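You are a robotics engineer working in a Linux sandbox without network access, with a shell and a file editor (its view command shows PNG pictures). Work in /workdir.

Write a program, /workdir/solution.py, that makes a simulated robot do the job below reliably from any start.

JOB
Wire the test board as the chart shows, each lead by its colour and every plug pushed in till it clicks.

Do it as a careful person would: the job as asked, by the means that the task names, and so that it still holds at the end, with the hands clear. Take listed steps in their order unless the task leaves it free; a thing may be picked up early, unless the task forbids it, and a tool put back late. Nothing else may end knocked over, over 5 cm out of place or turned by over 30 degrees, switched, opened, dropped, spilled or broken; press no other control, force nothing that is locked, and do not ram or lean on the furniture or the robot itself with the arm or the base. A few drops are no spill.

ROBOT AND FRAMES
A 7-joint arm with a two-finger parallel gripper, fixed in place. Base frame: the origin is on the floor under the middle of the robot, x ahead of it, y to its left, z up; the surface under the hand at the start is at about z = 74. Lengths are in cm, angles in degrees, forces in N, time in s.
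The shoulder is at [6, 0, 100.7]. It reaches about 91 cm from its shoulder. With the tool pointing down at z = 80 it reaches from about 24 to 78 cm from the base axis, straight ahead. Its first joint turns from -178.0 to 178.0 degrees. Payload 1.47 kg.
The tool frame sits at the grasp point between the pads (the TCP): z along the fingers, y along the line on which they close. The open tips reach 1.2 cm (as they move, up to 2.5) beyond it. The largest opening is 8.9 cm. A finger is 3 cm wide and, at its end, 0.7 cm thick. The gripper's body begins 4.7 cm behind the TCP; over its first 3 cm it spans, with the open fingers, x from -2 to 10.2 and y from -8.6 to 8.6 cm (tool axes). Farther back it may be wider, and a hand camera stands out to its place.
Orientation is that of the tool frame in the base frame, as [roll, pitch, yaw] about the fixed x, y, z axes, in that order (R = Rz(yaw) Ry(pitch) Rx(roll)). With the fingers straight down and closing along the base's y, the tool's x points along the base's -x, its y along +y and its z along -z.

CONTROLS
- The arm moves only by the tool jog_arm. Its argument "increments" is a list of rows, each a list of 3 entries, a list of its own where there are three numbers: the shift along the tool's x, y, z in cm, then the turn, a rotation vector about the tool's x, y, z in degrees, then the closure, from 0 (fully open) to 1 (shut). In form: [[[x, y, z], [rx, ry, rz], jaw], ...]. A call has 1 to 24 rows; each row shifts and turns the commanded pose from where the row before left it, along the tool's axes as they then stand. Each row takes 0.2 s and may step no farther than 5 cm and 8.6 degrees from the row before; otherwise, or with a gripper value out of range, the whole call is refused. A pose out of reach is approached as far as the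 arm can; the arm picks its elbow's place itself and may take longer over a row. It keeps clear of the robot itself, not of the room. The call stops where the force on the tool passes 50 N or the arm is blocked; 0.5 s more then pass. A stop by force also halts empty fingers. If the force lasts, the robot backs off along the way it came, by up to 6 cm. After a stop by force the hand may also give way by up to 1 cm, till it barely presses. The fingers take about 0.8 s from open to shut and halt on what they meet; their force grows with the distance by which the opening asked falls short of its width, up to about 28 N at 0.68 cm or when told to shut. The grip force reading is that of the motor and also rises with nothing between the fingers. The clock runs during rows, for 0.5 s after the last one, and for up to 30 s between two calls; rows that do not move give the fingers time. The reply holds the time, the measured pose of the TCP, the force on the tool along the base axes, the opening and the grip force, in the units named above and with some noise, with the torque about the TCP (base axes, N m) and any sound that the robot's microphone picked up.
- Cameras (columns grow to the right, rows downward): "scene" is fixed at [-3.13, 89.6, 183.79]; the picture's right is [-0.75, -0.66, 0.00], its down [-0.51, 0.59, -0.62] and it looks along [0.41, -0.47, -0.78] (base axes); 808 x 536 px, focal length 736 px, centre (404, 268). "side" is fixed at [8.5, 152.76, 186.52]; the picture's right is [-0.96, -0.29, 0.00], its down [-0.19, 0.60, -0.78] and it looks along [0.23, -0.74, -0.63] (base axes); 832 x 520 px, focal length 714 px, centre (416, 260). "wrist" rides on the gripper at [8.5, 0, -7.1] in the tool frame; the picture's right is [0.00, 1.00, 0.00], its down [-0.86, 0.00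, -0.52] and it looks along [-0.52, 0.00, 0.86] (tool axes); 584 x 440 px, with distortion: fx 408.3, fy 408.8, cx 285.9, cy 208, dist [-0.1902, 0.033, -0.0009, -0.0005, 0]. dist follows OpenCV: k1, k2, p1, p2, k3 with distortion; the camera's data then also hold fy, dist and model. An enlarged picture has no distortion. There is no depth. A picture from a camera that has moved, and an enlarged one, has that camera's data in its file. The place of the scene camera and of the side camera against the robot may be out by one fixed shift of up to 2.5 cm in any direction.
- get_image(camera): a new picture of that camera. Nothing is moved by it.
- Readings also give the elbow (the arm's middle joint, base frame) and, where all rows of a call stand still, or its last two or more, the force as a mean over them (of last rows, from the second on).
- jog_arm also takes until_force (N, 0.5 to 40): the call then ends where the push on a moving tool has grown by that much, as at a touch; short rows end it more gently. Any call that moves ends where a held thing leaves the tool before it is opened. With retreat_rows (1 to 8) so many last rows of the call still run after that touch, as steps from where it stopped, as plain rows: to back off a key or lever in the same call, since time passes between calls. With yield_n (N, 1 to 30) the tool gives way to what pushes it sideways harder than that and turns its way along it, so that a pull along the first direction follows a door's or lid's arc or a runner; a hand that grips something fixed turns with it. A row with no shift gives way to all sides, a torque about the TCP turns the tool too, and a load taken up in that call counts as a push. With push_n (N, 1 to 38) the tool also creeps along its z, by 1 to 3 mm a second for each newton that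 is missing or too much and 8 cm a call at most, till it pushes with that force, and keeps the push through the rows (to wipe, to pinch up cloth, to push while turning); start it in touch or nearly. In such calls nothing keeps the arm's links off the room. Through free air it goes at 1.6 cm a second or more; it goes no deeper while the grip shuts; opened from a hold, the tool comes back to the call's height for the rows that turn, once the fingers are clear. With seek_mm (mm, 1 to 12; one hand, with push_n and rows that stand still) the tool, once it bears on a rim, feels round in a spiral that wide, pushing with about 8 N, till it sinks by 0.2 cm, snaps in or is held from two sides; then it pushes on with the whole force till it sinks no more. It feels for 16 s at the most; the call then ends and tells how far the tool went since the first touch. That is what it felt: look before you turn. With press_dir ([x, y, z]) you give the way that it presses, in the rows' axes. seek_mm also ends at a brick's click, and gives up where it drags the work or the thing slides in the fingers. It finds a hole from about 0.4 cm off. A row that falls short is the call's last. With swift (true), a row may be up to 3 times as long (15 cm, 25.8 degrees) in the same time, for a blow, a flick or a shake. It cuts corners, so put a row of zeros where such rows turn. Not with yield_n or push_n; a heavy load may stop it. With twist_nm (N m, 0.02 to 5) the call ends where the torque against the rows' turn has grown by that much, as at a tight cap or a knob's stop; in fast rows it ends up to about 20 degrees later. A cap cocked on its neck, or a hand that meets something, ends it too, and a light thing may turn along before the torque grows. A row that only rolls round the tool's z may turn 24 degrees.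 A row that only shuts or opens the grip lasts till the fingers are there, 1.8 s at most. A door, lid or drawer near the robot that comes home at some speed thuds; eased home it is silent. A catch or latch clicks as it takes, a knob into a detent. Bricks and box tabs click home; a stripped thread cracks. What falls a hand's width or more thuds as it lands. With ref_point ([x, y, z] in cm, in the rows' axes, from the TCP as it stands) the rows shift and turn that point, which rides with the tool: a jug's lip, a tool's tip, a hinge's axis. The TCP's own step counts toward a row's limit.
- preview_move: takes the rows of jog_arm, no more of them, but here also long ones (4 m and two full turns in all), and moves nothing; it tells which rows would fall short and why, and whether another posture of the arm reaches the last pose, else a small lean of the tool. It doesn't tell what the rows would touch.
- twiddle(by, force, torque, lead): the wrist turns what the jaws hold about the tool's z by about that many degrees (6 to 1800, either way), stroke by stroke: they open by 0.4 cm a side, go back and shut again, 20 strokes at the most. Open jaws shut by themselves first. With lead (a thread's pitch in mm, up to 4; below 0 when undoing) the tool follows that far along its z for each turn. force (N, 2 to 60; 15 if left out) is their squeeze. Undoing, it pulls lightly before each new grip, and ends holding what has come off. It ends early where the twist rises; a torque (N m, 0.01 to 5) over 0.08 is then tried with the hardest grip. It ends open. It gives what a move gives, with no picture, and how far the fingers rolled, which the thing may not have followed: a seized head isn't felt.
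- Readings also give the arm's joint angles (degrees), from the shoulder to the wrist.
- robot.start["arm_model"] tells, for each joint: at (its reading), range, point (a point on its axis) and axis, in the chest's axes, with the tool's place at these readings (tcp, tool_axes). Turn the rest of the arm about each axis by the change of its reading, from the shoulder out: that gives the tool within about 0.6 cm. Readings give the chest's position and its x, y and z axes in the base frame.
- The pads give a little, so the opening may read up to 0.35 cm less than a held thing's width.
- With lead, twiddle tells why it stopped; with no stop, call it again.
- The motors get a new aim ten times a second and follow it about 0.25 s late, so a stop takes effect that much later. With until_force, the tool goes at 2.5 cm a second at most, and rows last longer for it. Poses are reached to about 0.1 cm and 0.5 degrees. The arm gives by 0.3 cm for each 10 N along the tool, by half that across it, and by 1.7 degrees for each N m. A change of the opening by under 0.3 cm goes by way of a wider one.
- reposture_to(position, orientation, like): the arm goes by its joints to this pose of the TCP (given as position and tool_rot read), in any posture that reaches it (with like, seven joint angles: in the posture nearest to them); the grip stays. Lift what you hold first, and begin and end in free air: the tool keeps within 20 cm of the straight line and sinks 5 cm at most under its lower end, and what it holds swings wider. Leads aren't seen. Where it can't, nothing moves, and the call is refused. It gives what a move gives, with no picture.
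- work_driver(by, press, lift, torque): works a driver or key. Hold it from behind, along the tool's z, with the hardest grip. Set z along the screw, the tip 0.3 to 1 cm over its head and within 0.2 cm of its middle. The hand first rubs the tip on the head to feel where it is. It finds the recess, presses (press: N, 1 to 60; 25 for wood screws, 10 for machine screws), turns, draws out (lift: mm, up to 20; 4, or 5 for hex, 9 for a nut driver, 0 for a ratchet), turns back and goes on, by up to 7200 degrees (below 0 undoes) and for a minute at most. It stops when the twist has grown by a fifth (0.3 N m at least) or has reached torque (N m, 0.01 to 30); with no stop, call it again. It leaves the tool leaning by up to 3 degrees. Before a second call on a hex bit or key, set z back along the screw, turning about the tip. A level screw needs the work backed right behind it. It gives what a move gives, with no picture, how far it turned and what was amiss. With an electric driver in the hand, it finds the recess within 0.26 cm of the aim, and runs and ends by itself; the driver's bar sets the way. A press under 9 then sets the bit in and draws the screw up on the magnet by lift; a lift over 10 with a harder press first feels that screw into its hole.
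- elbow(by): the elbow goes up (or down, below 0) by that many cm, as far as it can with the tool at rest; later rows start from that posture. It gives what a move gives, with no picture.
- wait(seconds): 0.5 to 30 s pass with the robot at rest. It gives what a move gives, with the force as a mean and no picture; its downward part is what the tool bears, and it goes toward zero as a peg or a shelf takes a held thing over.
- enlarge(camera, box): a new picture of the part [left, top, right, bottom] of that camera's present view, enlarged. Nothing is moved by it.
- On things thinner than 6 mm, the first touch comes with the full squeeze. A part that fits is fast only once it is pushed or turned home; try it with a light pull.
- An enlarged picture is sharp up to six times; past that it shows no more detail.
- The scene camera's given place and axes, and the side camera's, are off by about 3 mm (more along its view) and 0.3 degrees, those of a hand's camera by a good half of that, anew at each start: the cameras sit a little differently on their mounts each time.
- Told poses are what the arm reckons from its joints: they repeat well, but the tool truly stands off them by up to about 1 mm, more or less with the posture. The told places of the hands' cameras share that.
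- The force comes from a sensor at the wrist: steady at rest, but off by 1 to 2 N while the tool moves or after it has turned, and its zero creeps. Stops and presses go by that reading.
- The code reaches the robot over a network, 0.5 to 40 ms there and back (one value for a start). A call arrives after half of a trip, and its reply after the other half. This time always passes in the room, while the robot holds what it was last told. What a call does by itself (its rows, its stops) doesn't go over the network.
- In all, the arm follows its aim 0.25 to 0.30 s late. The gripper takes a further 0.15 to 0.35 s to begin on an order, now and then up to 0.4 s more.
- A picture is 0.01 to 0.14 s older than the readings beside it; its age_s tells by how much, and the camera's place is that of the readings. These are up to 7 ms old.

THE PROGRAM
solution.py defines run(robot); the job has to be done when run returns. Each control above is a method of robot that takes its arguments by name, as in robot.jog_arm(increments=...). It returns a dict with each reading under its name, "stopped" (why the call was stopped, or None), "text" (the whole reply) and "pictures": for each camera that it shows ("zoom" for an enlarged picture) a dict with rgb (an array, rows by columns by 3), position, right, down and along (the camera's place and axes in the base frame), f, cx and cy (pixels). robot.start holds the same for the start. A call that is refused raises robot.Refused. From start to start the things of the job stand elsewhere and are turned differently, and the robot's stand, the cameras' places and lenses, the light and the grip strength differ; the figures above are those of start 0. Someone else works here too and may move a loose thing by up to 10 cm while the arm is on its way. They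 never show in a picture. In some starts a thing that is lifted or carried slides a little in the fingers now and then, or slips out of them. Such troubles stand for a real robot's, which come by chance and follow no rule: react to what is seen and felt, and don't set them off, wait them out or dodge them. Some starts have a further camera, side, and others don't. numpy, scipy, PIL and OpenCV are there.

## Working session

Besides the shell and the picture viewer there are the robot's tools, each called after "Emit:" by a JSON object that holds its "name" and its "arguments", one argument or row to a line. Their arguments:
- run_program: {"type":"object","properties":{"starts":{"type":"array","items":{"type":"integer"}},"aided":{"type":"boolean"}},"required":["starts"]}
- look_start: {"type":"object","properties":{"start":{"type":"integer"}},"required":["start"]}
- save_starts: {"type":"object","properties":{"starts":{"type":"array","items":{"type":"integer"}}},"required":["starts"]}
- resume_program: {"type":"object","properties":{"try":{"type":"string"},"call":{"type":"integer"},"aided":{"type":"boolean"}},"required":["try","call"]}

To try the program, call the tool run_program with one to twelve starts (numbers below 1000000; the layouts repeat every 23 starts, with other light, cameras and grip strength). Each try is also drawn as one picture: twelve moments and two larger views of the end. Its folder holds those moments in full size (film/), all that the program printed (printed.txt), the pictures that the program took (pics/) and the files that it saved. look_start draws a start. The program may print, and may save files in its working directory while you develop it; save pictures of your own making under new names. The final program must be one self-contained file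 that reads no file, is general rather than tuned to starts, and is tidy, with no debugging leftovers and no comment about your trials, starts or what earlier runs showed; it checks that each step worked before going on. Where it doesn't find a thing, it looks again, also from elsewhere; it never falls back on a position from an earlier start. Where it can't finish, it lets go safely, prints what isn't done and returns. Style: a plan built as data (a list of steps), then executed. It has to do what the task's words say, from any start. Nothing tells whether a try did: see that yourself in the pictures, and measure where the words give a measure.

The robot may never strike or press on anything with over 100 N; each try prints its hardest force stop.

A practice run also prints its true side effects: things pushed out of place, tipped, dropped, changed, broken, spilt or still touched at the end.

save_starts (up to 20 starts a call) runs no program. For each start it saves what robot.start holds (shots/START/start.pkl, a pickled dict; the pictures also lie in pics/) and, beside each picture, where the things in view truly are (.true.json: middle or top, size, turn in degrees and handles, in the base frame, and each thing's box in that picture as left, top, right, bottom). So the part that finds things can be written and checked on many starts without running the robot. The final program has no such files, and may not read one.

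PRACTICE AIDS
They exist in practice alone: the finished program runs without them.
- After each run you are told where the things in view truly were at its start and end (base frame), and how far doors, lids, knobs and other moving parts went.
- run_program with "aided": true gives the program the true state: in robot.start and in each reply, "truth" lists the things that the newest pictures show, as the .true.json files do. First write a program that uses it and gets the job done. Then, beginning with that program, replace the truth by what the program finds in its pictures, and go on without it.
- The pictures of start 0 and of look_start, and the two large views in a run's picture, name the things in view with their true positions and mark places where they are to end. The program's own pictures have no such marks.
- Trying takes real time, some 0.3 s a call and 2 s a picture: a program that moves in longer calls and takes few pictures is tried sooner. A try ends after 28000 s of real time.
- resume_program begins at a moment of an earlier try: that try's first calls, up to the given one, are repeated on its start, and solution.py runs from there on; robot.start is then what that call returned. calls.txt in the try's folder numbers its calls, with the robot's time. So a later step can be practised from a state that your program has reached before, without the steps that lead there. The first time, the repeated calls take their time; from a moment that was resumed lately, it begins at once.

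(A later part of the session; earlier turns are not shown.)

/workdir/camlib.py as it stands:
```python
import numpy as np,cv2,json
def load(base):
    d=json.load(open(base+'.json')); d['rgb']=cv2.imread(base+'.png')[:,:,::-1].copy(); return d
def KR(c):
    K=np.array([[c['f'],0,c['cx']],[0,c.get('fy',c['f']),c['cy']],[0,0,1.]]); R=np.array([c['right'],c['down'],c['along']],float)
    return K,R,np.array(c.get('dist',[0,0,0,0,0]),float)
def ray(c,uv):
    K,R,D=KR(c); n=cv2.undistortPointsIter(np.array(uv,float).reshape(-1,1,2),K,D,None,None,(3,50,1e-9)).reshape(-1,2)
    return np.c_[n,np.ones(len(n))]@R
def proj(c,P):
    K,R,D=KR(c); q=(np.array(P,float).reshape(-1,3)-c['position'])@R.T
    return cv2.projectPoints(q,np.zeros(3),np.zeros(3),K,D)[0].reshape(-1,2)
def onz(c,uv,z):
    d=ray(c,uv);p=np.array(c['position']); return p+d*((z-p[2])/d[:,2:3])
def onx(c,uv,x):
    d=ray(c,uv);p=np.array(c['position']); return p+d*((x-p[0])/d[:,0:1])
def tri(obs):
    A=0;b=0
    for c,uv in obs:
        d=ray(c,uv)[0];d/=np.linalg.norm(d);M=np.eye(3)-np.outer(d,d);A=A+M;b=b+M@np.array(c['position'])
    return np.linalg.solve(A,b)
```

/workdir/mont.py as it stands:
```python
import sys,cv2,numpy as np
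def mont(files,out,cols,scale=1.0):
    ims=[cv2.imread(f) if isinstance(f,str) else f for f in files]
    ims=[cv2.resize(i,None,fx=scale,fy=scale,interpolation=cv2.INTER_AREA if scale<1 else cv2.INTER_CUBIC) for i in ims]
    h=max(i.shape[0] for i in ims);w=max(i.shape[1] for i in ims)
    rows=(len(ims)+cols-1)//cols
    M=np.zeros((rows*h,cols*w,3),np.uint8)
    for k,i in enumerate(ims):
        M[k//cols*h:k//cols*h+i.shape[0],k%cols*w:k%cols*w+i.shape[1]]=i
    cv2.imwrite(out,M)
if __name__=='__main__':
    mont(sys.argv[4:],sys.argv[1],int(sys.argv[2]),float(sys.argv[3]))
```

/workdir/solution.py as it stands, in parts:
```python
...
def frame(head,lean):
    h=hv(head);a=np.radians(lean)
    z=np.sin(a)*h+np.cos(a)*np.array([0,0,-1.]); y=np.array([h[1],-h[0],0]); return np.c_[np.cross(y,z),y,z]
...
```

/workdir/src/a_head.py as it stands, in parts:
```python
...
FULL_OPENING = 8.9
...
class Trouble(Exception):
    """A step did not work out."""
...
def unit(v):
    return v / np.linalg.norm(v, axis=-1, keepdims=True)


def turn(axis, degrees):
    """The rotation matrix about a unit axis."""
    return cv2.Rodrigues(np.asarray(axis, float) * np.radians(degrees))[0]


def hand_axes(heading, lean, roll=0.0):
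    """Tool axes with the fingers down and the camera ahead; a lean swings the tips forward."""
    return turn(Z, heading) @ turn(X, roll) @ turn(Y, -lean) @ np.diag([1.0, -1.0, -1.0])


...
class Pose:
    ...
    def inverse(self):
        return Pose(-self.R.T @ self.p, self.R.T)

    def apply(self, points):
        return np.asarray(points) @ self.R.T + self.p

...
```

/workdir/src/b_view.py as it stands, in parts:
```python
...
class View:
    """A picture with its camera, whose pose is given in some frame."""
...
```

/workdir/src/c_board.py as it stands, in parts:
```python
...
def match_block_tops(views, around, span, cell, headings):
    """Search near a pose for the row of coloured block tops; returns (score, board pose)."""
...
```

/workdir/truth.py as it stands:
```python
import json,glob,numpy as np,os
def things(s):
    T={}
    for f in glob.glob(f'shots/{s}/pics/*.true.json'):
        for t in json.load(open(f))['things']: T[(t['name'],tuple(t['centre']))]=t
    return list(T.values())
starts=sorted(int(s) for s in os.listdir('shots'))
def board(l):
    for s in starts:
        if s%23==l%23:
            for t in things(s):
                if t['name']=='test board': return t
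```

View /workdir/v/m2.png

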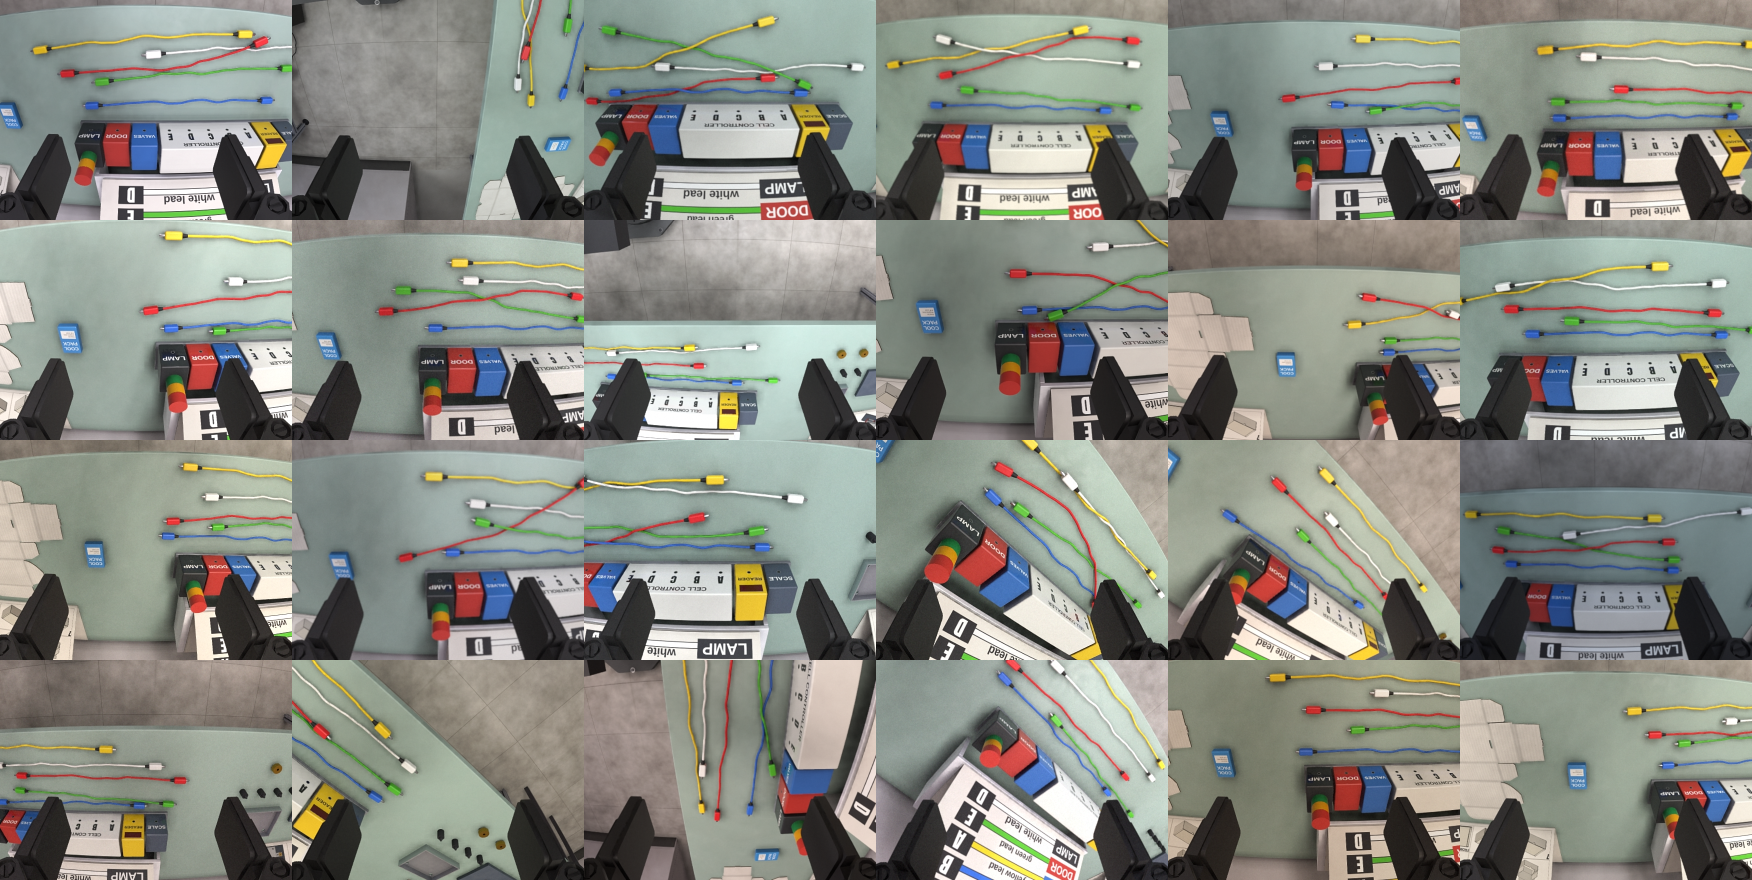

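```bash
cd /workdir; python3 -c "
import pickle,numpy as np
d=pickle.load(open('shots/0/start.pkl','rb')); print(d.keys()); print(d['arm_model'])
for s in range(0,23,3):
    d=pickle.load(open(f'shots/{s}/start.pkl','rb')); print(s,d['chest position'],d['chest axes'][0],d['position'],d['tool_rot'],d['joint angles'],d['opening'])
"; python3 t_finger.py; cat runs/010_start0/printed.txt | tail -12 | cut -c1-700
```

```text
dict_keys(['stopped', 'text', 'time', 'position', 'tool_rot', 'contact_force', 'ft_torque', 'opening', 'grasp_force', 'joint angles', 'elbow', 'chest position', 'chest axes', 'pictures', 'arm_model'])
{'at': [65.07, -16.12, -30.91, 114.98, -8.34, 79.04, -143.18], 'range': [[-175.0, 175.0], [-116.0, 118.0], [-175.0, 175.0], [-3.0, 181.0], [-175.0, 175.0], [-95.0, 178.0], [-175.0, 175.0]], 'point': [[6.0, 0.0, 0.0], [6.0, 0.0, 0.0], [2.57, -7.38, 28.15], [6.84, -4.59, 29.4], [35.62, 15.5, 30.43], [35.62, 15.5, 30.43], [41.71, 20.05, 20.73]], 'axis': [[0.0, 0.0, 1.0], [-0.9068, 0.4215, 0.0], [-0.1171, -0.2518, 0.9607], [-0.57, 0.8092, 0.1426], [0.7866, 0.5876, -0.1897], [-0.5984, 0.8012, 0.0002], [0.0003, 0.0004, -1.0]], 'slides': [False, False, False, False, False, False, False], 'tcp': [41.72, 20.06, 5.75], 'tool_axes': [[-1.0, 0.0011, -0.0003], [0.0011, 1.0, 0.0004], [0.0003, 0.0004, -1.0]]}
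0 [-0.0, -0.01, 100.7] [1.0, -0.0004, 0.0] [41.72, 20.04, 106.46] [180.0, 0.0, 179.9] [65.1, -16.1, -30.9, 115.0, -8.3, 79.0, -143.2] 8.88
3 [-0.01, -0.0, 100.7] [1.0, 0.0, 0.0] [39.58, 23.97, 108.44] [180.0, 0.0, 180.0] [48.0, -13.0, -10.9, 111.1, -2.5, 81.7, -142.2] 8.88
6 [-0.0, -0.0, 100.7] [1.0, -0.0004, 0.0] [42.94, -12.3, 104.16] [180.0, 0.0, 180.0] [-35.9, -18.1, 15.1, 122.4, 4.8, 75.2, 157.2] 8.89
9 [-0.01, 0.0, 100.69] [1.0, 0.0, 0.0] [43.72, -15.13, 103.53] [180.0, 0.0, 180.0] [-41.4, -14.7, 17.3, 120.3, 4.5, 73.9, 154.2] 8.88
12 [-0.01, -0.0, 100.72] [1.0, -0.0004, 0.0] [39.81, -1.47, 109.93] [-179.9, 0.0, 180.0] [-87.6, -57.1, 46.7, 116.9, 39.4, 105.6, 134.7] 8.88
15 [0.0, -0.01, 100.7] [1.0, 0.0, 0.0] [44.98, -10.93, 102.59] [180.0, 0.1, 180.0] [-42.6, -15.8, 23.9, 122.1, 6.7, 72.4, 158.5] 8.88
18 [0.01, -0.0, 100.68] [1.0, -0.0004, 0.0] [28.16, 40.03, 108.63] [-180.0, 0.0, 180.0] [60.5, -4.0, 0.6, 101.9, 0.0, 82.2, -119.0] 8.88
21 [-0.01, 0.01, 100.68] [1.0, 0.0, 0.0] [31.38, -38.26, 111.9] [-180.0, 0.0, -180.0] [-56.1, -2.8, -0.3, 95.1, 0.0, 87.7, 123.5] 8.87
0 [ 8.5   -0.095 -7.07 ] [-0.517  0.     0.856] 408.3 285.9 208.0 [-0.19   0.033 -0.001 -0.001  0.   ] (440, 584, 3) [  1.26    5.32   94.214   1.24    5.    140.638]
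1 [ 8.59  0.01 -7.05] [-0.517 -0.001  0.856] 408.3 285.9 208.0 [-0.19   0.033 -0.001 -0.001  0.   ] (440, 584, 3) [  1.3     5.32   95.071   1.26    5.22  123.012]
2 [ 8.54 -0.05 -7.09] [-0.517 -0.001  0.856] 408.3 285.9 208.0 [-0.19   0.033 -0.001 -0.001  0.   ] (440, 584, 3) [  1.48    5.3    42.172   1.44    5.16  113.403]
3 [ 8.6  -0.02 -7.09] [-0.516 -0.001  0.857] 408.3 285.9 208.0 [-0.19   0.033 -0.001 -0.001  0.   ] (440, 584, 3) [ 1.12   5.78  61.944  1.04   5.2   66.196]
4 [ 8.49  -0.125 -7.08 ] [-0.517  0.     0.856] 408.3 285.9 208.0 [-0.19   0.033 -0.001 -0.001  0.   ] (440, 584, 3) [  1.      5.4    70.754   0.98    4.94  102.686]
5 [ 8.5  -0.07 -7.08] [-0.516  0.     0.856] 408.3 285.9 208.0 [-0.19   0.033 -0.001 -0.001  0.   ] (440, 584, 3) [  1.24    5.32   92.626   1.26    5.2   142.823]
43 [  1.04    5.26   88.367   1.06    5.12  122.974   8.88 ] [ 0.211  0.192 31.833  0.219  0.193 36.151  0.006]
lat 0.14525894894932942 span 0.12612672295502694 dz 0.06864838968370272
GO [54.62 48.52 85.26] 5 time: 25.8 | position: [54.57, 48.59, 85.25] | tool_rot: [156.8, -18.5, 97.8] | F: [1.4, -1.2, -2.2] | ft_torque: [0.25, 0.06, 0.06] | opening: 2.32 | grasp_force: 0.0 | joint angles: [49.1, 33.6, -4.2, 102.3, 5.5, 14.9, -52.7] | allow: [260.0, -160.0] 
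GO [53.74 47.66 79.44] 2 time: 26.8 | position: [53.79, 47.65, 79.42] | tool_rot: [156.7, -18.6, 97.8] | F: [1.3, -1.3, -2.2] | ft_torque: [0.27, 0.04, 0.06] | opening: 2.32 | grasp_force: 0.1 | joint angles: [47.9, 38.6, -2.6, 105.5, 5.6, 6.5, -53.1] | allow: [270.0, -170.0] 
GO [54.62 48.52 77.06] 11 time: 29.7 | position: [54.53, 48.41, 77.33] | tool_rot: [156.8, -18.6, 97.8] | F: [0.0, 0.2, 0.5] | ft_torque: [0.02, 0.02, 0.02] | opening: 2.32 | grasp_force: 0.2 | joint angles: [48.6, 42.9, -3.1, 102.0, 8.7, 5.9, -55.6] | allow: [270.0, -170.0] | stopped in row 11: the force on the tool changed by as much as was asked; the commanded pose now lies on the row's line, as far along as the tool got
ST time: 30.9 | position: [54.58, 48.38, 77.45] | tool_rot: [156.7, -18.6, 97.7] | F: [1.0, -1.3, 2.6] | mean force: [0.3, -0.43, 1.29] | ft_torque: [-0.02, -0.01, 0.0] | opening: 1.52 | grasp_force: 27.8 | joint angles: [48.7, 42.8, -3.3, 102.0, 8.7, 5.9, -55.5] | allow: [270.0, -170.0] 
GO [52.62 48.52 84.26] 2 time: 32.0 | position: [52.57, 48.49, 84.22] | tool_rot: [156.8, -18.5, 97.8] | F: [0.3, -0.2, -0.3] | ft_torque: [0.03, 0.03, 0.03] | opening: 1.52 | grasp_force: 28.1 | joint angles: [52.3, 32.5, -6.1, 106.4, 7.0, 12.0, -52.4] | allow: [270.0, -170.0] 
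GO [54.34 48.79 84.99] 13 time: 35.2 | position: [54.36, 48.77, 85.06] | tool_rot: [-158.9, -18.9, -7.1] | F: [1.4, -0.6, -0.5] | ft_torque: [0.06, 0.16, 0.07] | opening: 1.52 | grasp_force: 27.5 | joint angles: [68.8, 37.4, -25.5, 99.4, 32.6, 20.5, 27.2] | allow: [170.0, -260.0] 
GO [57.84 48.79 79.99] 2 time: 36.3 | position: [57.8, 48.77, 79.94] | tool_rot: [-159.0, -18.9, -7.0] | F: [0.7, -0.3, -0.9] | ft_torque: [0.04, 0.05, 0.03] | opening: 1.52 | grasp_force: 28.0 | joint angles: [61.3, 46.3, -19.9, 91.9, 35.4, 18.4, 22.9] | allow: [170.0, -260.0] 
GO [59.34 48.79 79.99] 8 time: 38.0 | position: [58.18, 48.77, 79.98] | tool_rot: [-159.0, -18.8, -7.0] | F: [-0.6, 0.1, -0.1] | ft_torque: [-0.02, 0.07, 0.03] | opening: 1.52 | grasp_force: 28.6 | joint angles: [60.8, 46.7, -19.8, 91.0, 35.2, 18.9, 22.9] | allow: [170.0, -260.0] | stopped in row 5: the force on the tool changed by as much as was asked; the commanded pose now lies on the row's line, as far along as the tool got
ST time: 50.5 | position: [59.6, 49.25, 80.48] | tool_rot: [-160.4, -15.6, -5.6] | F: [-3.1, -1.7, 1.0] | mean force: [-8.16, -0.76, 1.39] | ft_torque: [0.02, 0.02, 0.02] | opening: 1.41 | grasp_force: 27.9 | joint angles: [57.7, 49.1, -19.4, 83.7, 32.7, 27.0, 24.4] | allow: [160.0, -250.0] | the tool went since the first touch: [1.4, 0.38, 0.5] | stopped in row 3: it sank and bears again, or is held from two sides; the commanded pose is now the measured one
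ST time: 51.6 | position: [59.59, 49.29, 80.35] | tool_rot: [-160.4, -15.6, -5.6] | F: [-1.2, -0.8, 0.3] | mean force: [-1.97, -1.02, 0.35] | ft_torque: [0.01, 0.0, 0.01] | opening: 2.48 | grasp_force: 0.0 | joint angles: [57.7, 49.3, -19.3, 83.5, 32.7, 27.0, 24.3] | allow: [160.0, -250.0] 
GO [58.57 48.29 83.13] 1 time: 52.6 | position: [58.62, 48.39, 83.01] | tool_rot: [-160.4, -15.6, -5.6] | F: [-0.2, -0.1, -0.1] | ft_torque: [0.02, -0.02, -0.01] | opening: 2.53 | grasp_force: 0.1 | joint angles: [59.1, 44.1, -20.5, 88.1, 31.8, 27.6, 24.6] | allow: [160.0, -250.0] 
GO [53.57 48.29 98.13] 4 time: 54.1 | position: [53.61, 48.32, 98.06] | tool_rot: [-160.4, -15.6, -5.6] | F: [-0.1, 0.0, 0.5] | ft_torque: [0.0, -0.01, 0.0] | opening: 2.48 | grasp_force: 0.1 | joint angles: [68.9, 26.0, -28.5, 92.4, 19.9, 40.6, 36.0] | allow: [160.0, -230.0] 
```

```bash
cd /workdir; cat > src/b2_arm.py <<'EOF'


# ---------------------------------------------------------------- the arm

class Kinematics:
    """The arm's joints, for telling what it can reach with its elbow up."""

    def __init__(self, start):
        model = start["arm_model"]
        chest = Pose(np.array(start["chest position"]), np.array(start["chest axes"]).T)
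        self.rest, self.range = np.array(model["at"]), np.array(model["range"])
        self.points, self.axes = chest.apply(model["point"]), unit(np.array(model["axis"]) @ chest.R.T)
        self.tool = tool_pose(start)
        self.shoulder = self.points[0]

    def forward(self, joints):
        link, points, axes = Pose(), [], []
        for point, axis, angle in zip(self.points, self.axes, joints - self.rest):
            points.append(link.apply(point))
            axes.append(link.R @ axis)
            R = turn(axis, angle)
            link = link @ Pose(point - R @ point, R)
        return link @ self.tool, np.array(points), np.array(axes)

    def azimuth(self, point):
        return np.degrees(np.arctan2(*(point - self.shoulder)[1::-1]))

    def twist(self, pose):
        """How far the hand is turned away from facing outward from the shoulder."""
        return wrap(np.degrees(np.arctan2(pose.R[0, 1], -pose.R[1, 1])) - self.azimuth(pose.p))

    def solve(self, pose):
        """Joint angles for a pose, with room left at every joint, or None."""
        joints = np.array([self.azimuth(pose.p), 10, 0, 100, 0, 60, self.twist(pose)], float)
        for _ in range(60):
            tool, points, axes = self.forward(joints)
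            error = np.r_[(pose.p - tool.p) / 30, Rotation.from_matrix(pose.R @ tool.R.T).as_rotvec()]
            if np.abs(error).max() < 1e-3:
                room = np.minimum(joints - self.range[:, 0], self.range[:, 1] - joints)
                return joints if room.min() > 6 and joints[3] > 22 else None
            J = np.r_[np.cross(axes, tool.p - points).T / 30, axes.T]
            J[:, 2] *= 0.15
            step = np.degrees(J.T @ np.linalg.solve(J @ J.T + 1e-3 * np.eye(6), error))
            joints += step * min(1.0, 15 / np.abs(step).max())
        return None


def tool_pose(reading):
    return Pose(np.array(reading["position"], float),
                Rotation.from_euler("xyz", reading["tool_rot"], degrees=True).as_matrix())


class Arm:
    """Moves and pictures, with all poses given in the board's frame."""

    def __init__(self, robot):
        self.robot, self.reading = robot, robot.start
        self.kinematics = Kinematics(robot.start)
        self.frame = Pose()
        self.camera_offset = np.zeros(3)
        self.jaw = 0.0
        self.sounds = []

    @property
    def pose(self):
        return self.frame.inverse() @ tool_pose(self.reading)

    @property
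    def opening(self):
        return self.reading["opening"]

    def reaches(self, pose):
        return self.kinematics.solve(self.frame @ pose) is not None

    def call(self, control, **arguments):
        """Run a control; returns why it stopped early, if it did."""
        try:
            self.reading = getattr(self.robot, control)(**arguments)
        except self.robot.Refused as refusal:
            raise Trouble(f"the robot refused {control}: {refusal}")
        if self.reading.get("heard"):
            self.sounds.append(str(self.reading["heard"]))
        return self.reading["stopped"]

    def path(self, start, goal, step):
        """Poses along a straight move whose turn does not pass the wrist's stop."""
        a, b = self.frame @ start, self.frame @ goal
        swing = (self.kinematics.twist(b) - self.kinematics.twist(a)
                 + wrap(self.kinematics.azimuth(b.p) - self.kinematics.azimuth(a.p)))
        if Rotation.from_matrix(start.R.T @ goal.R).magnitude() < np.radians(30):
            swing = 0.0
        tilt = Rotation.from_matrix(start.R.T @ turn(Z, -swing) @ goal.R).as_rotvec(degrees=True)
        count = int(max(np.linalg.norm(goal.p - start.p) / step, (abs(swing) + np.linalg.norm(tilt)) / 7.5)) + 1
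        return [Pose(start.p + share * (goal.p - start.p), turn(Z, share * swing) @ start.R @ turn(tilt, share))
                for share in np.arange(1, count + 1) / count]

    def move(self, *goals, step=4.0, **options):
        """Go through these poses in straight lines; returns why it stopped early, if it did."""
        poses = [self.pose]
        for goal in goals:
            poses += self.path(poses[-1], goal, step)
        steps = [before.inverse() @ after for before, after in zip(poses, poses[1:])]
        rows = [[s.p.tolist(), Rotation.from_matrix(s.R).as_rotvec(degrees=True).tolist(), self.jaw] for s in steps]
        for first in range(0, len(rows), 24):
            stopped = self.call("jog_arm", increments=rows[first:first + 24], **options)
            if stopped:
                return stopped
        return None

    def stay(self, rows=1, **options):
        return self.call("jog_arm", increments=[[[0, 0, 0], [0, 0, 0], self.jaw]] * rows, **options)

    def set_opening(self, opening):
        self.jaw = float(np.clip(1 - opening / FULL_OPENING, 0, 1))
        return self.stay()

    def travel(self, goal):
        """Take the empty hand through free air, ending with the elbow up."""
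        pose = self.frame @ goal
        joints = self.kinematics.solve(pose)
        if joints is None:
            raise Trouble("a pose is out of reach")
        if np.abs(joints - self.reading["joint angles"]).max() > 25:
            try:
                self.call("reposture_to", position=pose.p.tolist(), like=joints.tolist(),
                          orientation=Rotation.from_matrix(pose.R).as_euler("xyz", degrees=True).tolist())
                return
            except Trouble:
                pass
        stopped = self.move(goal)
        if stopped:
            raise Trouble(f"the arm was stopped on its way: {stopped}")

    def picture(self, box=None):
        if box is None:
            return self.robot.get_image(camera="wrist")["pictures"]["wrist"]
        return self.robot.enlarge(camera="wrist", box=[int(edge) for edge in box])["pictures"]["zoom"]

    def look(self, box=None):
        return View(self.picture(box), self.frame, self.camera_offset)
EOF
python3 - <<'EOF'
import re
s=open('/workdir/src/a_head.py').read()
s=s.replace('''def turn(axis, degrees):''','''def wrap(degrees):
    return (degrees + 180) % 360 - 180


def turn(axis, degrees):''')
s=s.replace('''"""The rotation matrix about a unit axis."""''','''"""The rotation matrix about an axis, by so many degrees for each unit of its length."""''')
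open('/workdir/src/a_head.py','w').write(s)
EOF
cat > src/x_gather.py <<'EOF'


def run(robot):
    import pickle
    arm = Arm(robot)
    views = [View(p) for n, p in robot.start["pictures"].items() if n != "wrist"]
    score, arm.frame = match_block_tops(views[:1], Pose(np.array([6, 0, 74.0])), 90, 1.0, np.arange(-180, 180, 4))
    print(score, arm.frame.p, arm.frame.heading, arm.pose.p)
    log = {"frame": (arm.frame.p, arm.frame.R), "pics": []}
    def shot(name, box=None):
        log["pics"].append((name, arm.picture(box), {k: v for k, v in arm.reading.items() if k != "pictures"}))
        print(name, arm.reading["time"], arm.pose.p.round(2), arm.reading["joint angles"])
    here = arm.pose
    if here.p[0] > -8:
        arm.move(Pose(np.array([-8, here.p[1], max(here.p[2], 30)]), here.R))
    def go(p, h, lean):
        P = Pose(np.array(p, float), hand_axes(h, lean))
        if not arm.reaches(P):
            print("unreachable", p, h, lean); return False
        arm.travel(P); return True
    if go([-12, 0, 30], 0, 31): shot("top_open")
    if go([-18, 0, 32], 0, 80): shot("chart")
    if go([-20, 12, 18], 0, 62): shot("face")
    if go([-20, -12, 18], 0, 62): shot("face")
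    arm.set_opening(0)
    for y, x in [(-26, -17), (-13, -7), (0, -17), (13, -7), (26, -17)]:
        if go([x, y, 22], 0, 31): shot("survey")
    pickle.dump(log, open("log.pkl", "wb"))
EOF
cat > build.sh <<'EOF'
#!/bin/bash
cd /workdir/src; cat $(for n in "$@"; do echo $n.py; done) > ../solution.py
EOF
chmod +x build.sh; ./build.sh a_head b_view b2_arm c_board x_gather; python3 - <<'EOF'
import pickle,time
exec(open('/workdir/solution.py').read())
d=pickle.load(open('/workdir/shots/0/start.pkl','rb')); k=Kinematics(d)
for h in (0,90,-90,150,-150,170):
    t=time.time(); print(h,k.solve(Pose(np.array([50,0,77.]),hand_axes(h,30))),time.time()-t)
EOF
```

```text
0 [ 2.22846494e-01  1.55811973e+01 -1.46642778e-01  1.56908719e+02
  7.66958945e-02 -2.24674903e+01  4.98890870e-03] 0.011214017868041992
90 [ -11.48008793   20.21453559    0.35136067  128.65152158   42.63445146
   46.18915033 -135.36123783] 0.011470794677734375
-90 [ 11.57536376  20.26963     -0.36022592 128.56086051 -42.52577504
  46.25948285 135.27604958] 0.012810230255126953
150 None 0.005878925323486328
-150 None 0.004703521728515625
170 None 0.004992246627807617
```

```bash
cd /workdir; sed -i 's/10, 0, 100, 0, 60, self.twist(pose)\]/10, 0, 100, 0, 60, -self.twist(pose)]/' src/b2_arm.py; ./build.sh a_head b_view b2_arm c_board x_gather; python3 - <<'EOF'
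import pickle,time
exec(open('/workdir/solution.py').read())
d=pickle.load(open('/workdir/shots/0/start.pkl','rb')); k=Kinematics(d)
for r in (28,35,45,60,72,80):
  for lean in (0,15,30):
    o=[]
    for h in range(0,181,15):
        q=k.solve(Pose(np.array([r,0,77.]),hand_axes(h,lean)))
        o.append('      --      ' if q is None else '%4d%5d%5d'%(q[4],q[5],q[6]))
    print(r,lean,'|'.join(o[::2]+o[11:12]))
EOF
```

```text
28 0       --      |      --      |      --      |      --      |      --      |      --      |      --      |      --      
28 15       --      |      --      |      --      |      --      |  19   35 -144|   9   39 -162|      --      |      --      
28 30       --      |      --      |      --      |  42   41 -147|  26   49 -158|      --      |      --      |      --      
35 0    0   22    0|   0   22  -29|   0   22  -59|   0   22  -89|   0   22 -120|   0   22 -150|      --      |   0   22 -165
35 15       --      |  49    6  -72|  43   18 -102|  32   28 -124|  20   35 -144|  10   40 -162|      --      |      --      
35 30       --      | 114   13 -140|  71   29 -137|  46   41 -145|  28   51 -156|  13   57 -167|      --      |      --      
45 0    0   26    0|   0   26  -29|   0   26  -59|   0   26  -89|   0   26 -120|   0   26 -150|      --      |   0   26 -165
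45 15    0    1    0|  41    9  -67|  38   21  -97|  29   31 -120|  19   40 -140|   9   45 -160|      --      |      --      
45 30    0  -27    0| 105   14 -130|  68   29 -130|  44   44 -139|  27   56 -150|  13   64 -164|      --      |      --      
60 0    0   38    0|   0   38  -29|   0   38  -59|   0   38  -89|   0   38 -120|   0   38 -150|      --      |   0   38 -165
60 15    0   13    0|  20   19  -49|  25   30  -84|  21   42 -111|  15   52 -134|   7   59 -157|      --      |   3   61 -168
60 30       --      |  74   11 -101|  54   32 -113|  37   51 -126|  24   69 -141|  12   82 -159|      --      |      --      
72 0    0   54    0|   0   54  -29|   0   54  -59|   0   54  -89|   0   54 -120|   0   54 -150|      --      |   0   54 -165
72 15    0   27    0|  13   31  -42|  18   43  -76|  16   57 -103|  12   71 -128|   6   84 -153|      --      |   3   91 -166
72 30       --      |  43   15  -72|  40   39  -97|  31   64 -115|      --      |      --      |      --      |      --      
80 0       --      |      --      |      --      |      --      |      --      |      --      |      --      |      --      
80 15    0   40    0|   9   45  -38|  14   59  -70|      --      |      --      |      --      |      --      |      --      
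80 30    0   12    0|  30   24  -58|  32   50  -86|      --      |      --      |      --      |      --      |      --      
```

Emit:
{"name": "run_program", "arguments": {
  "starts": [2,15,1,17,9,21]
}}

```text
start 2: the program ran to its end; ended at 24 s after 15 calls; force stops 0; side effects: none; picture: runs/011_start2/film.png
truly, at the start (base frame, cm): yellow lead middle [43.2, 11.5, 74.4]; yellow plug middle [37.2, 31.0, 74.7], turned -38.0 degrees; yellow plug middle [45.5, -8.4, 74.7], turned -51.0 degrees; white lead middle [46.4, 31.4, 74.3]; white plug middle [45.4, 51.8, 74.7], turned -72.0 degrees; white plug middle [46.0, 11.0, 74.7], turned -94.0 degrees; red lead middle [51.7, 12.2, 74.3]; red plug middle [48.4, 32.3, 74.7], turned 56.0 degrees; red plug middle [54.0, -8.0, 74.7], turned -64.0 degrees; green lead middle [43.5, 20.9, 74.4]; green plug middle [49.7, 40.3, 74.8], turned -112.0 degrees; green plug middle [38.0, 1.1, 74.7], turned -15.0 degrees; blue lead middle [51.6, 19.5, 74.4]; blue plug middle [51.8, 39.9, 74.7], turned -105.0 degrees; blue plug middle [51.8, -1.0, 74.7], turned -76.0 degrees; test board middle [58.4, 23.3, 81.5], turned -90.0 degrees
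truly, at the end (base frame, cm): yellow lead middle [43.2, 11.5, 74.4]; yellow plug middle [37.2, 31.0, 74.7], turned -38.0 degrees; yellow plug middle [45.5, -8.4, 74.7], turned -51.0 degrees; white lead middle [46.4, 31.4, 74.3]; white plug middle [45.4, 51.8, 74.7], turned -72.0 degrees; white plug middle [46.0, 11.0, 74.7], turned -94.0 degrees; red lead middle [51.7, 12.2, 74.3]; red plug middle [48.4, 32.3, 74.7], turned 56.0 degrees; red plug middle [54.0, -8.0, 74.7], turned -64.0 degrees; green lead middle [43.5, 20.9, 74.4]; green plug middle [49.7, 40.3, 74.8], turned -112.0 degrees; green plug middle [38.0, 1.1, 74.7], turned -15.0 degrees; blue lead middle [51.6, 19.5, 74.4]; blue plug middle [51.8, 39.9, 74.7], turned -105.0 degrees; blue plug middle [51.8, -1.0, 74.7], turned -76.0 degrees; pan buffer middle [48.7, 67.5, 75.5], turned 180.0 degrees
0.9629649 [54. 24. 74.] -4.0 [-13.94385273  -1.00512242  31.52      ]
top_open 11.0 [-1.203e+01  1.000e-02  2.998e+01] [39.3, -23.5, 3.9, 136.5, -28.2, 48.7, 62.5]
chart 13.0 [-1.802e+01 -1.000e-02  3.202e+01] [59.7, -32.1, 11.5, 157.4, -86.5, 67.2, 124.7]
face 14.7 [-19.98  11.99  18.03] [66.1, 2.9, 8.4, 137.4, -79.8, 62.1, 135.0]
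unreachable [-20, -12, 18] 0 62
unreachable [-17, -26, 22] 0 31
survey 19.4 [ -7.01 -12.94  22.01] [16.1, -26.1, 2.5, 154.3, -25.6, 24.9, 43.4]
survey 20.9 [-1.703e+01  1.000e-02  2.200e+01] [43.7, -25.2, 4.6, 149.9, -35.0, 40.6, 76.5]
survey 22.5 [-7.04 13.06 22.04] [41.4, 6.9, 7.5, 117.2, -38.3, 42.8, 78.5]
survey 23.9 [-16.97  26.06  21.97] [66.0, 19.7, 0.2, 98.7, -35.9, 56.1, 89.4]

start 15: the program ran to its end; ended at 22 s after 17 calls; force stops 0; side effects: none; picture: runs/011_start15/film.png
truly, at the start (base frame, cm): yellow lead middle [52.4, 5.8, 74.6]; yellow plug middle [65.7, 21.2, 74.9], turned -47.0 degrees; yellow plug middle [38.5, -9.2, 74.7], turned 137.0 degrees; white lead middle [58.8, 12.6, 74.4]; white plug middle [73.0, 27.4, 74.7], turned 151.0 degrees; white plug middle [44.8, -2.2, 75.3], turned -17.0 degrees; red lead middle [56.8, 1.0, 74.5]; red plug middle [75.2, 8.7, 75.0], turned 109.0 degrees; red plug middle [43.0, -13.2, 74.7], turned -32.0 degrees; green lead middle [63.1, 5.7, 74.3]; green plug middle [76.3, 21.3, 74.7], turned -123.0 degrees; green plug middle [50.3, -10.3, 74.7], turned -156.0 degrees; blue lead middle [62.8, -1.2, 74.3]; blue plug middle [77.8, 12.8, 74.7], turned 43.0 degrees; blue plug middle [47.9, -15.2, 74.7], turned -20.0 degrees; test board middle [70.7, -5.6, 81.5], turned -137.0 degrees
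truly, at the end (base frame, cm): yellow lead middle [52.4, 5.8, 74.6]; yellow plug middle [65.7, 21.2, 74.9], turned -47.0 degrees; yellow plug middle [38.5, -9.2, 74.7], turned 137.0 degrees; white lead middle [58.8, 12.6, 74.4]; white plug middle [73.0, 27.4, 74.7], turned 151.0 degrees; white plug middle [44.8, -2.2, 75.3], turned -17.0 degrees; red lead middle [56.8, 1.0, 74.5]; red plug middle [75.2, 8.7, 75.0], turned 109.0 degrees; red plug middle [43.0, -13.2, 74.7], turned -32.0 degrees; green lead middle [63.1, 5.7, 74.3]; green plug middle [76.3, 21.3, 74.7], turned -123.0 degrees; green plug middle [50.3, -10.3, 74.7], turned -156.0 degrees; blue lead middle [62.8, -1.2, 74.3]; blue plug middle [77.8, 12.8, 74.7], turned 43.0 degrees; blue plug middle [47.9, -15.2, 74.7], turned -20.0 degrees; test board middle [70.7, -5.6, 81.5], turned -137.0 degrees
1.0185837 [67. -2. 74.] -48.00000000000001 [ -8.09797266 -22.33938537  28.59      ]
top_open 7.8 [-1.202e+01  1.000e-02  3.003e+01] [6.9, 0.3, 10.8, 111.4, -33.4, 59.2, 80.6]
chart 9.6 [-1.805e+01  2.000e-02  3.201e+01] [19.5, 1.8, 21.6, 126.2, -83.3, 83.3, 127.5]
face 11.1 [-20.01  11.99  18.  ] [40.3, 29.0, -1.6, 101.4, -69.0, 69.6, 125.7]
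face 13.0 [-20.01 -12.05  17.94] [28.4, -11.1, 6.7, 152.6, -75.5, 63.2, 136.2]
survey 17.0 [-17.   -26.06  21.94] [-4.8, -51.1, 4.5, 166.7, -26.3, 45.4, 62.0]
survey 18.6 [ -7.   -12.97  21.99] [-1.9, -11.0, 2.2, 137.8, -37.8, 37.9, 75.4]
survey 20.2 [-1.702e+01  1.000e-02  2.203e+01] [7.2, 1.1, 15.2, 122.5, -38.5, 51.8, 93.6]
survey 21.8 [-6.95 12.99 22.02] [18.9, 30.8, -1.0, 82.7, -33.0, 57.6, 82.1]
unreachable [-17, 26, 22] 0 31

start 1: the program ran to its end; ended at 26 s after 20 calls; force stops 0; side effects: none; picture: runs/011_start1/film.png
truly, at the start (base frame, cm): yellow lead middle [18.9, 47.6, 74.3]; yellow plug middle [-1.2, 44.3, 74.7], turned 18.0 degrees; yellow plug middle [38.7, 52.5, 74.7], turned 35.0 degrees; white lead middle [14.2, 48.4, 74.4]; white plug middle [-6.1, 47.6, 74.7], turned -55.0 degrees; white plug middle [34.5, 48.2, 74.7], turned 3.0 degrees; red lead middle [6.8, 51.0, 74.4]; red plug middle [-13.6, 52.4, 74.7], turned 82.0 degrees; red plug middle [27.1, 48.5, 74.9], turned -98.0 degrees; green lead middle [0.1, 56.2, 74.3]; green plug middle [-20.3, 55.2, 74.7], turned 5.0 degrees; green plug middle [20.6, 57.2, 74.7], turned -3.0 degrees; blue lead middle [16.3, 61.4, 74.3]; blue plug middle [-4.2, 62.0, 74.7], turned -18.0 degrees; blue plug middle [36.7, 60.9, 74.7], turned 8.0 degrees
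truly, at the end (base frame, cm): yellow lead middle [18.9, 47.6, 74.3]; yellow plug middle [-1.2, 44.3, 74.7], turned 18.0 degrees; yellow plug middle [38.7, 52.5, 74.7], turned 35.0 degrees; white lead middle [14.2, 48.4, 74.4]; white plug middle [-6.1, 47.6, 74.7], turned -55.0 degrees; white plug middle [34.5, 48.2, 74.7], turned 3.0 degrees; red lead middle [6.8, 51.0, 74.4]; red plug middle [-13.6, 52.4, 74.7], turned 82.0 degrees; red plug middle [27.1, 48.5, 74.9], turned -98.0 degrees; green lead middle [0.1, 56.2, 74.3]; green plug middle [-20.3, 55.2, 74.7], turned 5.0 degrees; green plug middle [20.6, 57.2, 74.7], turned -3.0 degrees; blue lead middle [16.3, 61.4, 74.3]; blue plug middle [-4.2, 62.0, 74.7], turned -18.0 degrees; blue plug middle [36.7, 60.9, 74.7], turned 8.0 degrees; pan buffer middle [-37.5, 58.7, 75.5], turned -90.0 degrees
0.94961655 [11. 65. 74.] 92.0 [-36.18109059 -11.43426359  34.41      ]
top_open 6.3 [-1.198e+01  1.000e-02  2.994e+01] [79.2, -9.5, 3.7, 127.2, 9.9, 32.2, -16.0]
chart 8.9 [-1.799e+01 -1.000e-02  3.193e+01] [153.2, -35.1, -67.7, 164.6, 4.4, -50.0, -35.1]
face 10.7 [-20.05  12.    18.04] [163.7, 7.4, -58.9, 167.9, 10.6, -52.9, 5.6]
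face 14.5 [-19.98 -12.05  18.05] [68.9, -6.5, -6.4, 146.6, 123.7, 30.9, -143.5]
survey 19.2 [-17.01 -26.04  22.03] [53.9, 8.0, -1.3, 117.4, 35.4, 34.7, -65.2]
survey 20.9 [ -7.03 -12.92  21.92] [66.5, 11.3, 4.8, 115.6, 22.6, 25.9, -39.0]
survey 22.5 [-17.04   0.06  22.  ] [81.7, -13.0, 1.7, 144.5, 15.2, 18.2, -21.9]
survey 24.9 [-7.07 12.94 21.98] [96.0, 4.8, 1.7, 125.4, -9.4, 19.1, 13.6]
survey 26.4 [-17.05  25.97  22.  ] [109.8, -6.4, 5.3, 136.1, -28.6, 23.9, 46.7]

start 17: the program ran to its end; ended at 30 s after 20 calls; force stops 0; side effects: none; picture: runs/011_start17/film.png
truly, at the start (base frame, cm): yellow lead middle [46.4, 6.4, 74.3]; yellow plug middle [47.0, 26.9, 74.7], turned -165.0 degrees; yellow plug middle [45.5, -14.1, 74.7], turned -11.0 degrees; white lead middle [48.3, 28.7, 74.3]; white plug middle [44.6, 48.8, 74.7], turned -71.0 degrees; white plug middle [51.0, 8.5, 74.7], turned -91.0 degrees; red lead middle [54.5, 10.6, 74.4]; red plug middle [52.9, 31.0, 74.7], turned 39.0 degrees; red plug middle [55.1, -9.7, 74.7], turned -159.0 degrees; green lead middle [54.6, 13.1, 74.3]; green plug middle [57.9, 33.2, 74.7], turned -121.0 degrees; green plug middle [49.8, -6.8, 74.7], turned 170.0 degrees; blue lead middle [60.3, 13.2, 74.3]; blue plug middle [61.2, 33.6, 74.7], turned -109.0 degrees; blue plug middle [59.3, -7.3, 74.7], turned -84.0 degrees; test board middle [69.5, 17.2, 81.5], turned -91.0 degrees
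truly, at the end (base frame, cm): yellow lead middle [46.4, 6.4, 74.3]; yellow plug middle [47.0, 26.9, 74.7], turned -165.0 degrees; yellow plug middle [45.5, -14.1, 74.7], turned -11.0 degrees; white lead middle [48.3, 28.7, 74.3]; white plug middle [44.6, 48.8, 74.7], turned -71.0 degrees; white plug middle [51.0, 8.5, 74.7], turned -91.0 degrees; red lead middle [54.5, 10.6, 74.4]; red plug middle [52.9, 31.0, 74.7], turned 39.0 degrees; red plug middle [55.1, -9.7, 74.7], turned -159.0 degrees; green lead middle [54.6, 13.1, 74.3]; green plug middle [57.9, 33.2, 74.7], turned -121.0 degrees; green plug middle [49.8, -6.8, 74.7], turned 170.0 degrees; blue lead middle [60.3, 13.2, 74.3]; blue plug middle [61.2, 33.6, 74.7], turned -109.0 degrees; blue plug middle [59.3, -7.3, 74.7], turned -84.0 degrees; pan buffer middle [58.7, 62.5, 75.5], turned 180.0 degrees
1.036539 [67. 19. 74.] 0.0 [-29.35  -3.26  33.45]
top_open 10.8 [-11.99   0.    29.95] [23.6, -9.8, 0.9, 126.4, -21.0, 36.5, 38.5]
chart 13.6 [-18.03   0.    32.  ] [26.0, -26.8, 7.8, 151.8, -120.2, 37.5, 136.9]
face 15.1 [-20.04  12.06  17.98] [42.2, 1.3, 7.6, 139.3, -102.1, 43.6, 135.4]
face 17.3 [-20.03 -12.11  18.04] [29.5, -23.6, -20.8, 160.4, -148.1, 24.5, 148.2]
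survey 23.4 [-16.98 -26.01  22.  ] [-7.9, -20.7, -1.6, 151.3, 12.8, 19.3, -20.4]
survey 24.9 [ -6.95 -12.95  21.97] [6.2, -1.6, 0.3, 132.8, -10.0, 18.2, 15.0]
survey 26.6 [-17.09   0.04  22.01] [22.7, -12.7, 3.2, 142.0, -30.4, 25.4, 50.5]
survey 28.1 [-6.94 13.04 22.05] [34.7, 15.4, -0.5, 108.2, -30.8, 33.9, 56.7]
survey 29.7 [-17.06  25.89  21.9 ] [48.6, 18.7, 3.8, 101.9, -36.8, 45.3, 75.3]

start 9: the program ran to its end; ended at 25 s after 15 calls; force stops 0; side effects: none; picture: runs/011_start9/film.png
truly, at the start (base frame, cm): yellow lead middle [36.9, 4.1, 74.4]; yellow plug middle [43.4, 23.3, 74.7], turned -107.0 degrees; yellow plug middle [35.6, -15.7, 74.7], turned -130.0 degrees; white lead middle [38.8, 19.5, 74.3]; white plug middle [37.0, 39.9, 74.7], turned -82.0 degrees; white plug middle [41.2, -0.8, 74.7], turned -101.0 degrees; red lead middle [48.8, 5.0, 74.3]; red plug middle [54.8, 24.5, 74.7], turned -115.0 degrees; red plug middle [46.4, -15.2, 74.7], turned -131.0 degrees; green lead middle [47.4, 11.0, 74.5]; green plug middle [45.5, 31.0, 74.7], turned -176.0 degrees; green plug middle [54.9, -7.7, 75.0], turned 16.0 degrees; blue lead middle [53.4, 7.5, 74.3]; blue plug middle [52.8, 28.0, 74.7], turned 111.0 degrees; blue plug middle [53.8, -13.0, 74.7], turned 94.0 degrees; cool pack middle [55.2, -33.5, 74.8], turned -90.0 degrees
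truly, at the end (base frame, cm): yellow lead middle [36.9, 4.1, 74.4]; yellow plug middle [43.4, 23.3, 74.7], turned -107.0 degrees; yellow plug middle [35.6, -15.7, 74.7], turned -130.0 degrees; white lead middle [38.8, 19.5, 74.3]; white plug middle [37.0, 39.9, 74.7], turned -82.0 degrees; white plug middle [41.2, -0.8, 74.7], turned -101.0 degrees; red lead middle [48.8, 5.0, 74.3]; red plug middle [54.8, 24.5, 74.7], turned -115.0 degrees; red plug middle [46.4, -15.2, 74.7], turned -131.0 degrees; green lead middle [47.4, 11.0, 74.5]; green plug middle [45.5, 31.0, 74.7], turned -176.0 degrees; green plug middle [54.9, -7.7, 75.0], turned 16.0 degrees; blue lead middle [53.4, 7.5, 74.3]; blue plug middle [52.8, 28.0, 74.7], turned 111.0 degrees; blue plug middle [53.8, -13.0, 74.7], turned 94.0 degrees; pan buffer middle [48.7, 57.5, 75.5], turned 180.0 degrees
1.0293063 [56.  6. 74.] 0.0 [-12.28 -21.13  29.53]
top_open 8.7 [-11.99   0.    29.99] [9.9, -41.1, 1.3, 151.7, -7.5, 39.4, 15.5]
unreachable [-18, 0, 32] 0 80
face 11.9 [-20.01  11.96  17.99] [36.2, -37.2, 11.9, 172.7, -96.6, 34.6, 130.6]
unreachable [-20, -12, 18] 0 62
survey 18.2 [-17.03 -26.01  21.99] [-33.5, -31.7, -4.1, 156.5, 30.5, 33.5, -60.1]
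survey 19.9 [ -7.02 -12.95  21.99] [-8.4, -22.9, -1.3, 153.1, 12.7, 19.7, -20.6]
survey 21.5 [-1.705e+01 -1.000e-02  2.202e+01] [11.5, -50.2, 1.5, 169.5, -11.1, 30.8, 21.0]
survey 23.2 [-6.98 13.05 21.99] [23.6, -14.1, 2.8, 143.3, -30.0, 25.8, 50.7]
survey 25.3 [-16.9   25.91  22.02] [48.5, -12.4, 3.2, 138.7, -37.7, 39.8, 78.3]

start 21: the program ran to its end; ended at 21 s after 19 calls; force stops 0; side effects: none; picture: runs/011_start21/film.png
truly, at the start (base frame, cm): yellow lead middle [35.1, -13.1, 74.3]; yellow plug middle [49.5, 1.4, 74.7], turned -140.0 degrees; yellow plug middle [20.6, -27.7, 74.7], turned -124.0 degrees; white lead middle [40.1, -15.5, 74.3]; white plug middle [53.9, -0.3, 74.7], turned -130.0 degrees; white plug middle [26.3, -30.6, 74.7], turned -138.0 degrees; red lead middle [39.7, -24.3, 74.3]; red plug middle [53.3, -9.1, 74.7], turned -133.0 degrees; red plug middle [26.0, -39.5, 74.7], turned -137.0 degrees; green lead middle [53.2, -16.2, 74.3]; green plug middle [68.3, -2.4, 74.7], turned -136.0 degrees; green plug middle [38.0, -30.0, 74.7], turned -144.0 degrees; blue lead middle [43.8, -27.2, 74.3]; blue plug middle [58.7, -13.2, 74.7], turned -153.0 degrees; blue plug middle [29.0, -41.3, 74.7], turned -128.0 degrees; wiring chart middle [65.2, -41.2, 97.3], turned -135.0 degrees
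truly, at the end (base frame, cm): yellow lead middle [35.1, -13.1, 74.3]; yellow plug middle [49.5, 1.4, 74.7], turned -140.0 degrees; yellow plug middle [20.6, -27.7, 74.7], turned -124.0 degrees; white lead middle [40.1, -15.5, 74.3]; white plug middle [53.9, -0.3, 74.7], turned -130.0 degrees; white plug middle [26.3, -30.6, 74.7], turned -138.0 degrees; red lead middle [39.7, -24.3, 74.3]; red plug middle [53.3, -9.1, 74.7], turned -133.0 degrees; red plug middle [26.0, -39.5, 74.7], turned -137.0 degrees; green lead middle [53.2, -16.2, 74.3]; green plug middle [68.3, -2.4, 74.7], turned -136.0 degrees; green plug middle [38.0, -30.0, 74.7], turned -144.0 degrees; blue lead middle [43.8, -27.2, 74.3]; blue plug middle [58.7, -13.2, 74.7], turned -153.0 degrees; blue plug middle [29.0, -41.3, 74.7], turned -128.0 degrees; pan buffer middle [78.6, 9.8, 75.5], turned 135.0 degrees
0.9775549 [ 55. -22.  74.] -44.0 [ -5.69566098 -28.10429586  37.9       ]
top_open 6.2 [-12.05   0.04  30.05] [-15.2, -29.5, 2.0, 142.9, -21.9, 41.2, 43.9]
chart 8.5 [-1.802e+01 -2.000e-02  3.203e+01] [-8.5, -52.0, 12.5, 168.5, -96.4, 39.6, 120.0]
face 10.3 [-19.97  12.05  17.97] [14.6, -9.9, 6.8, 151.7, -89.1, 52.5, 135.6]
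unreachable [-20, -12, 18] 0 62
survey 14.7 [-16.96 -26.07  22.05] [-10.0, -69.3, -51.3, 162.8, -60.4, 51.7, 25.7]
survey 16.5 [ -7.03 -13.    21.92] [-37.3, -22.3, 0.4, 152.9, -11.2, 19.0, 16.8]
survey 18.0 [-17.    -0.    21.99] [-13.2, -33.4, 3.3, 158.1, -29.0, 32.0, 55.4]
survey 19.5 [-6.96 13.06 21.95] [-6.0, 0.1, 2.5, 126.7, -36.2, 34.3, 67.3]
survey 21.1 [-17.07  25.93  22.04] [5.6, 7.4, 12.0, 115.8, -39.8, 48.3, 86.4]
```

```bash
cd /workdir; python3 mont.py v/m1.png 5 0.66 runs/011_start15/pics/0{0[1-9],1?}_wrist.png runs/011_start2/pics/0{0[1-9],1?}_wrist.png 2>&1; ls runs/011_start15/pics runs/011_start15
```

```text
runs/011_start15:
calls.txt
film
film.png
log.pkl
pics
printed.txt
solution.py

runs/011_start15/pics:
000_scene.json
000_scene.png
000_side.json
000_side.png
000_wrist.json
000_wrist.png
003_wrist.json
003_wrist.png
005_wrist.json
005_wrist.png
007_wrist.json
007_wrist.png
010_wrist.json
010_wrist.png
013_wrist.json
013_wrist.png
016_wrist.json
016_wrist.png
018_wrist.json
018_wrist.png
020_wrist.json
020_wrist.png
```

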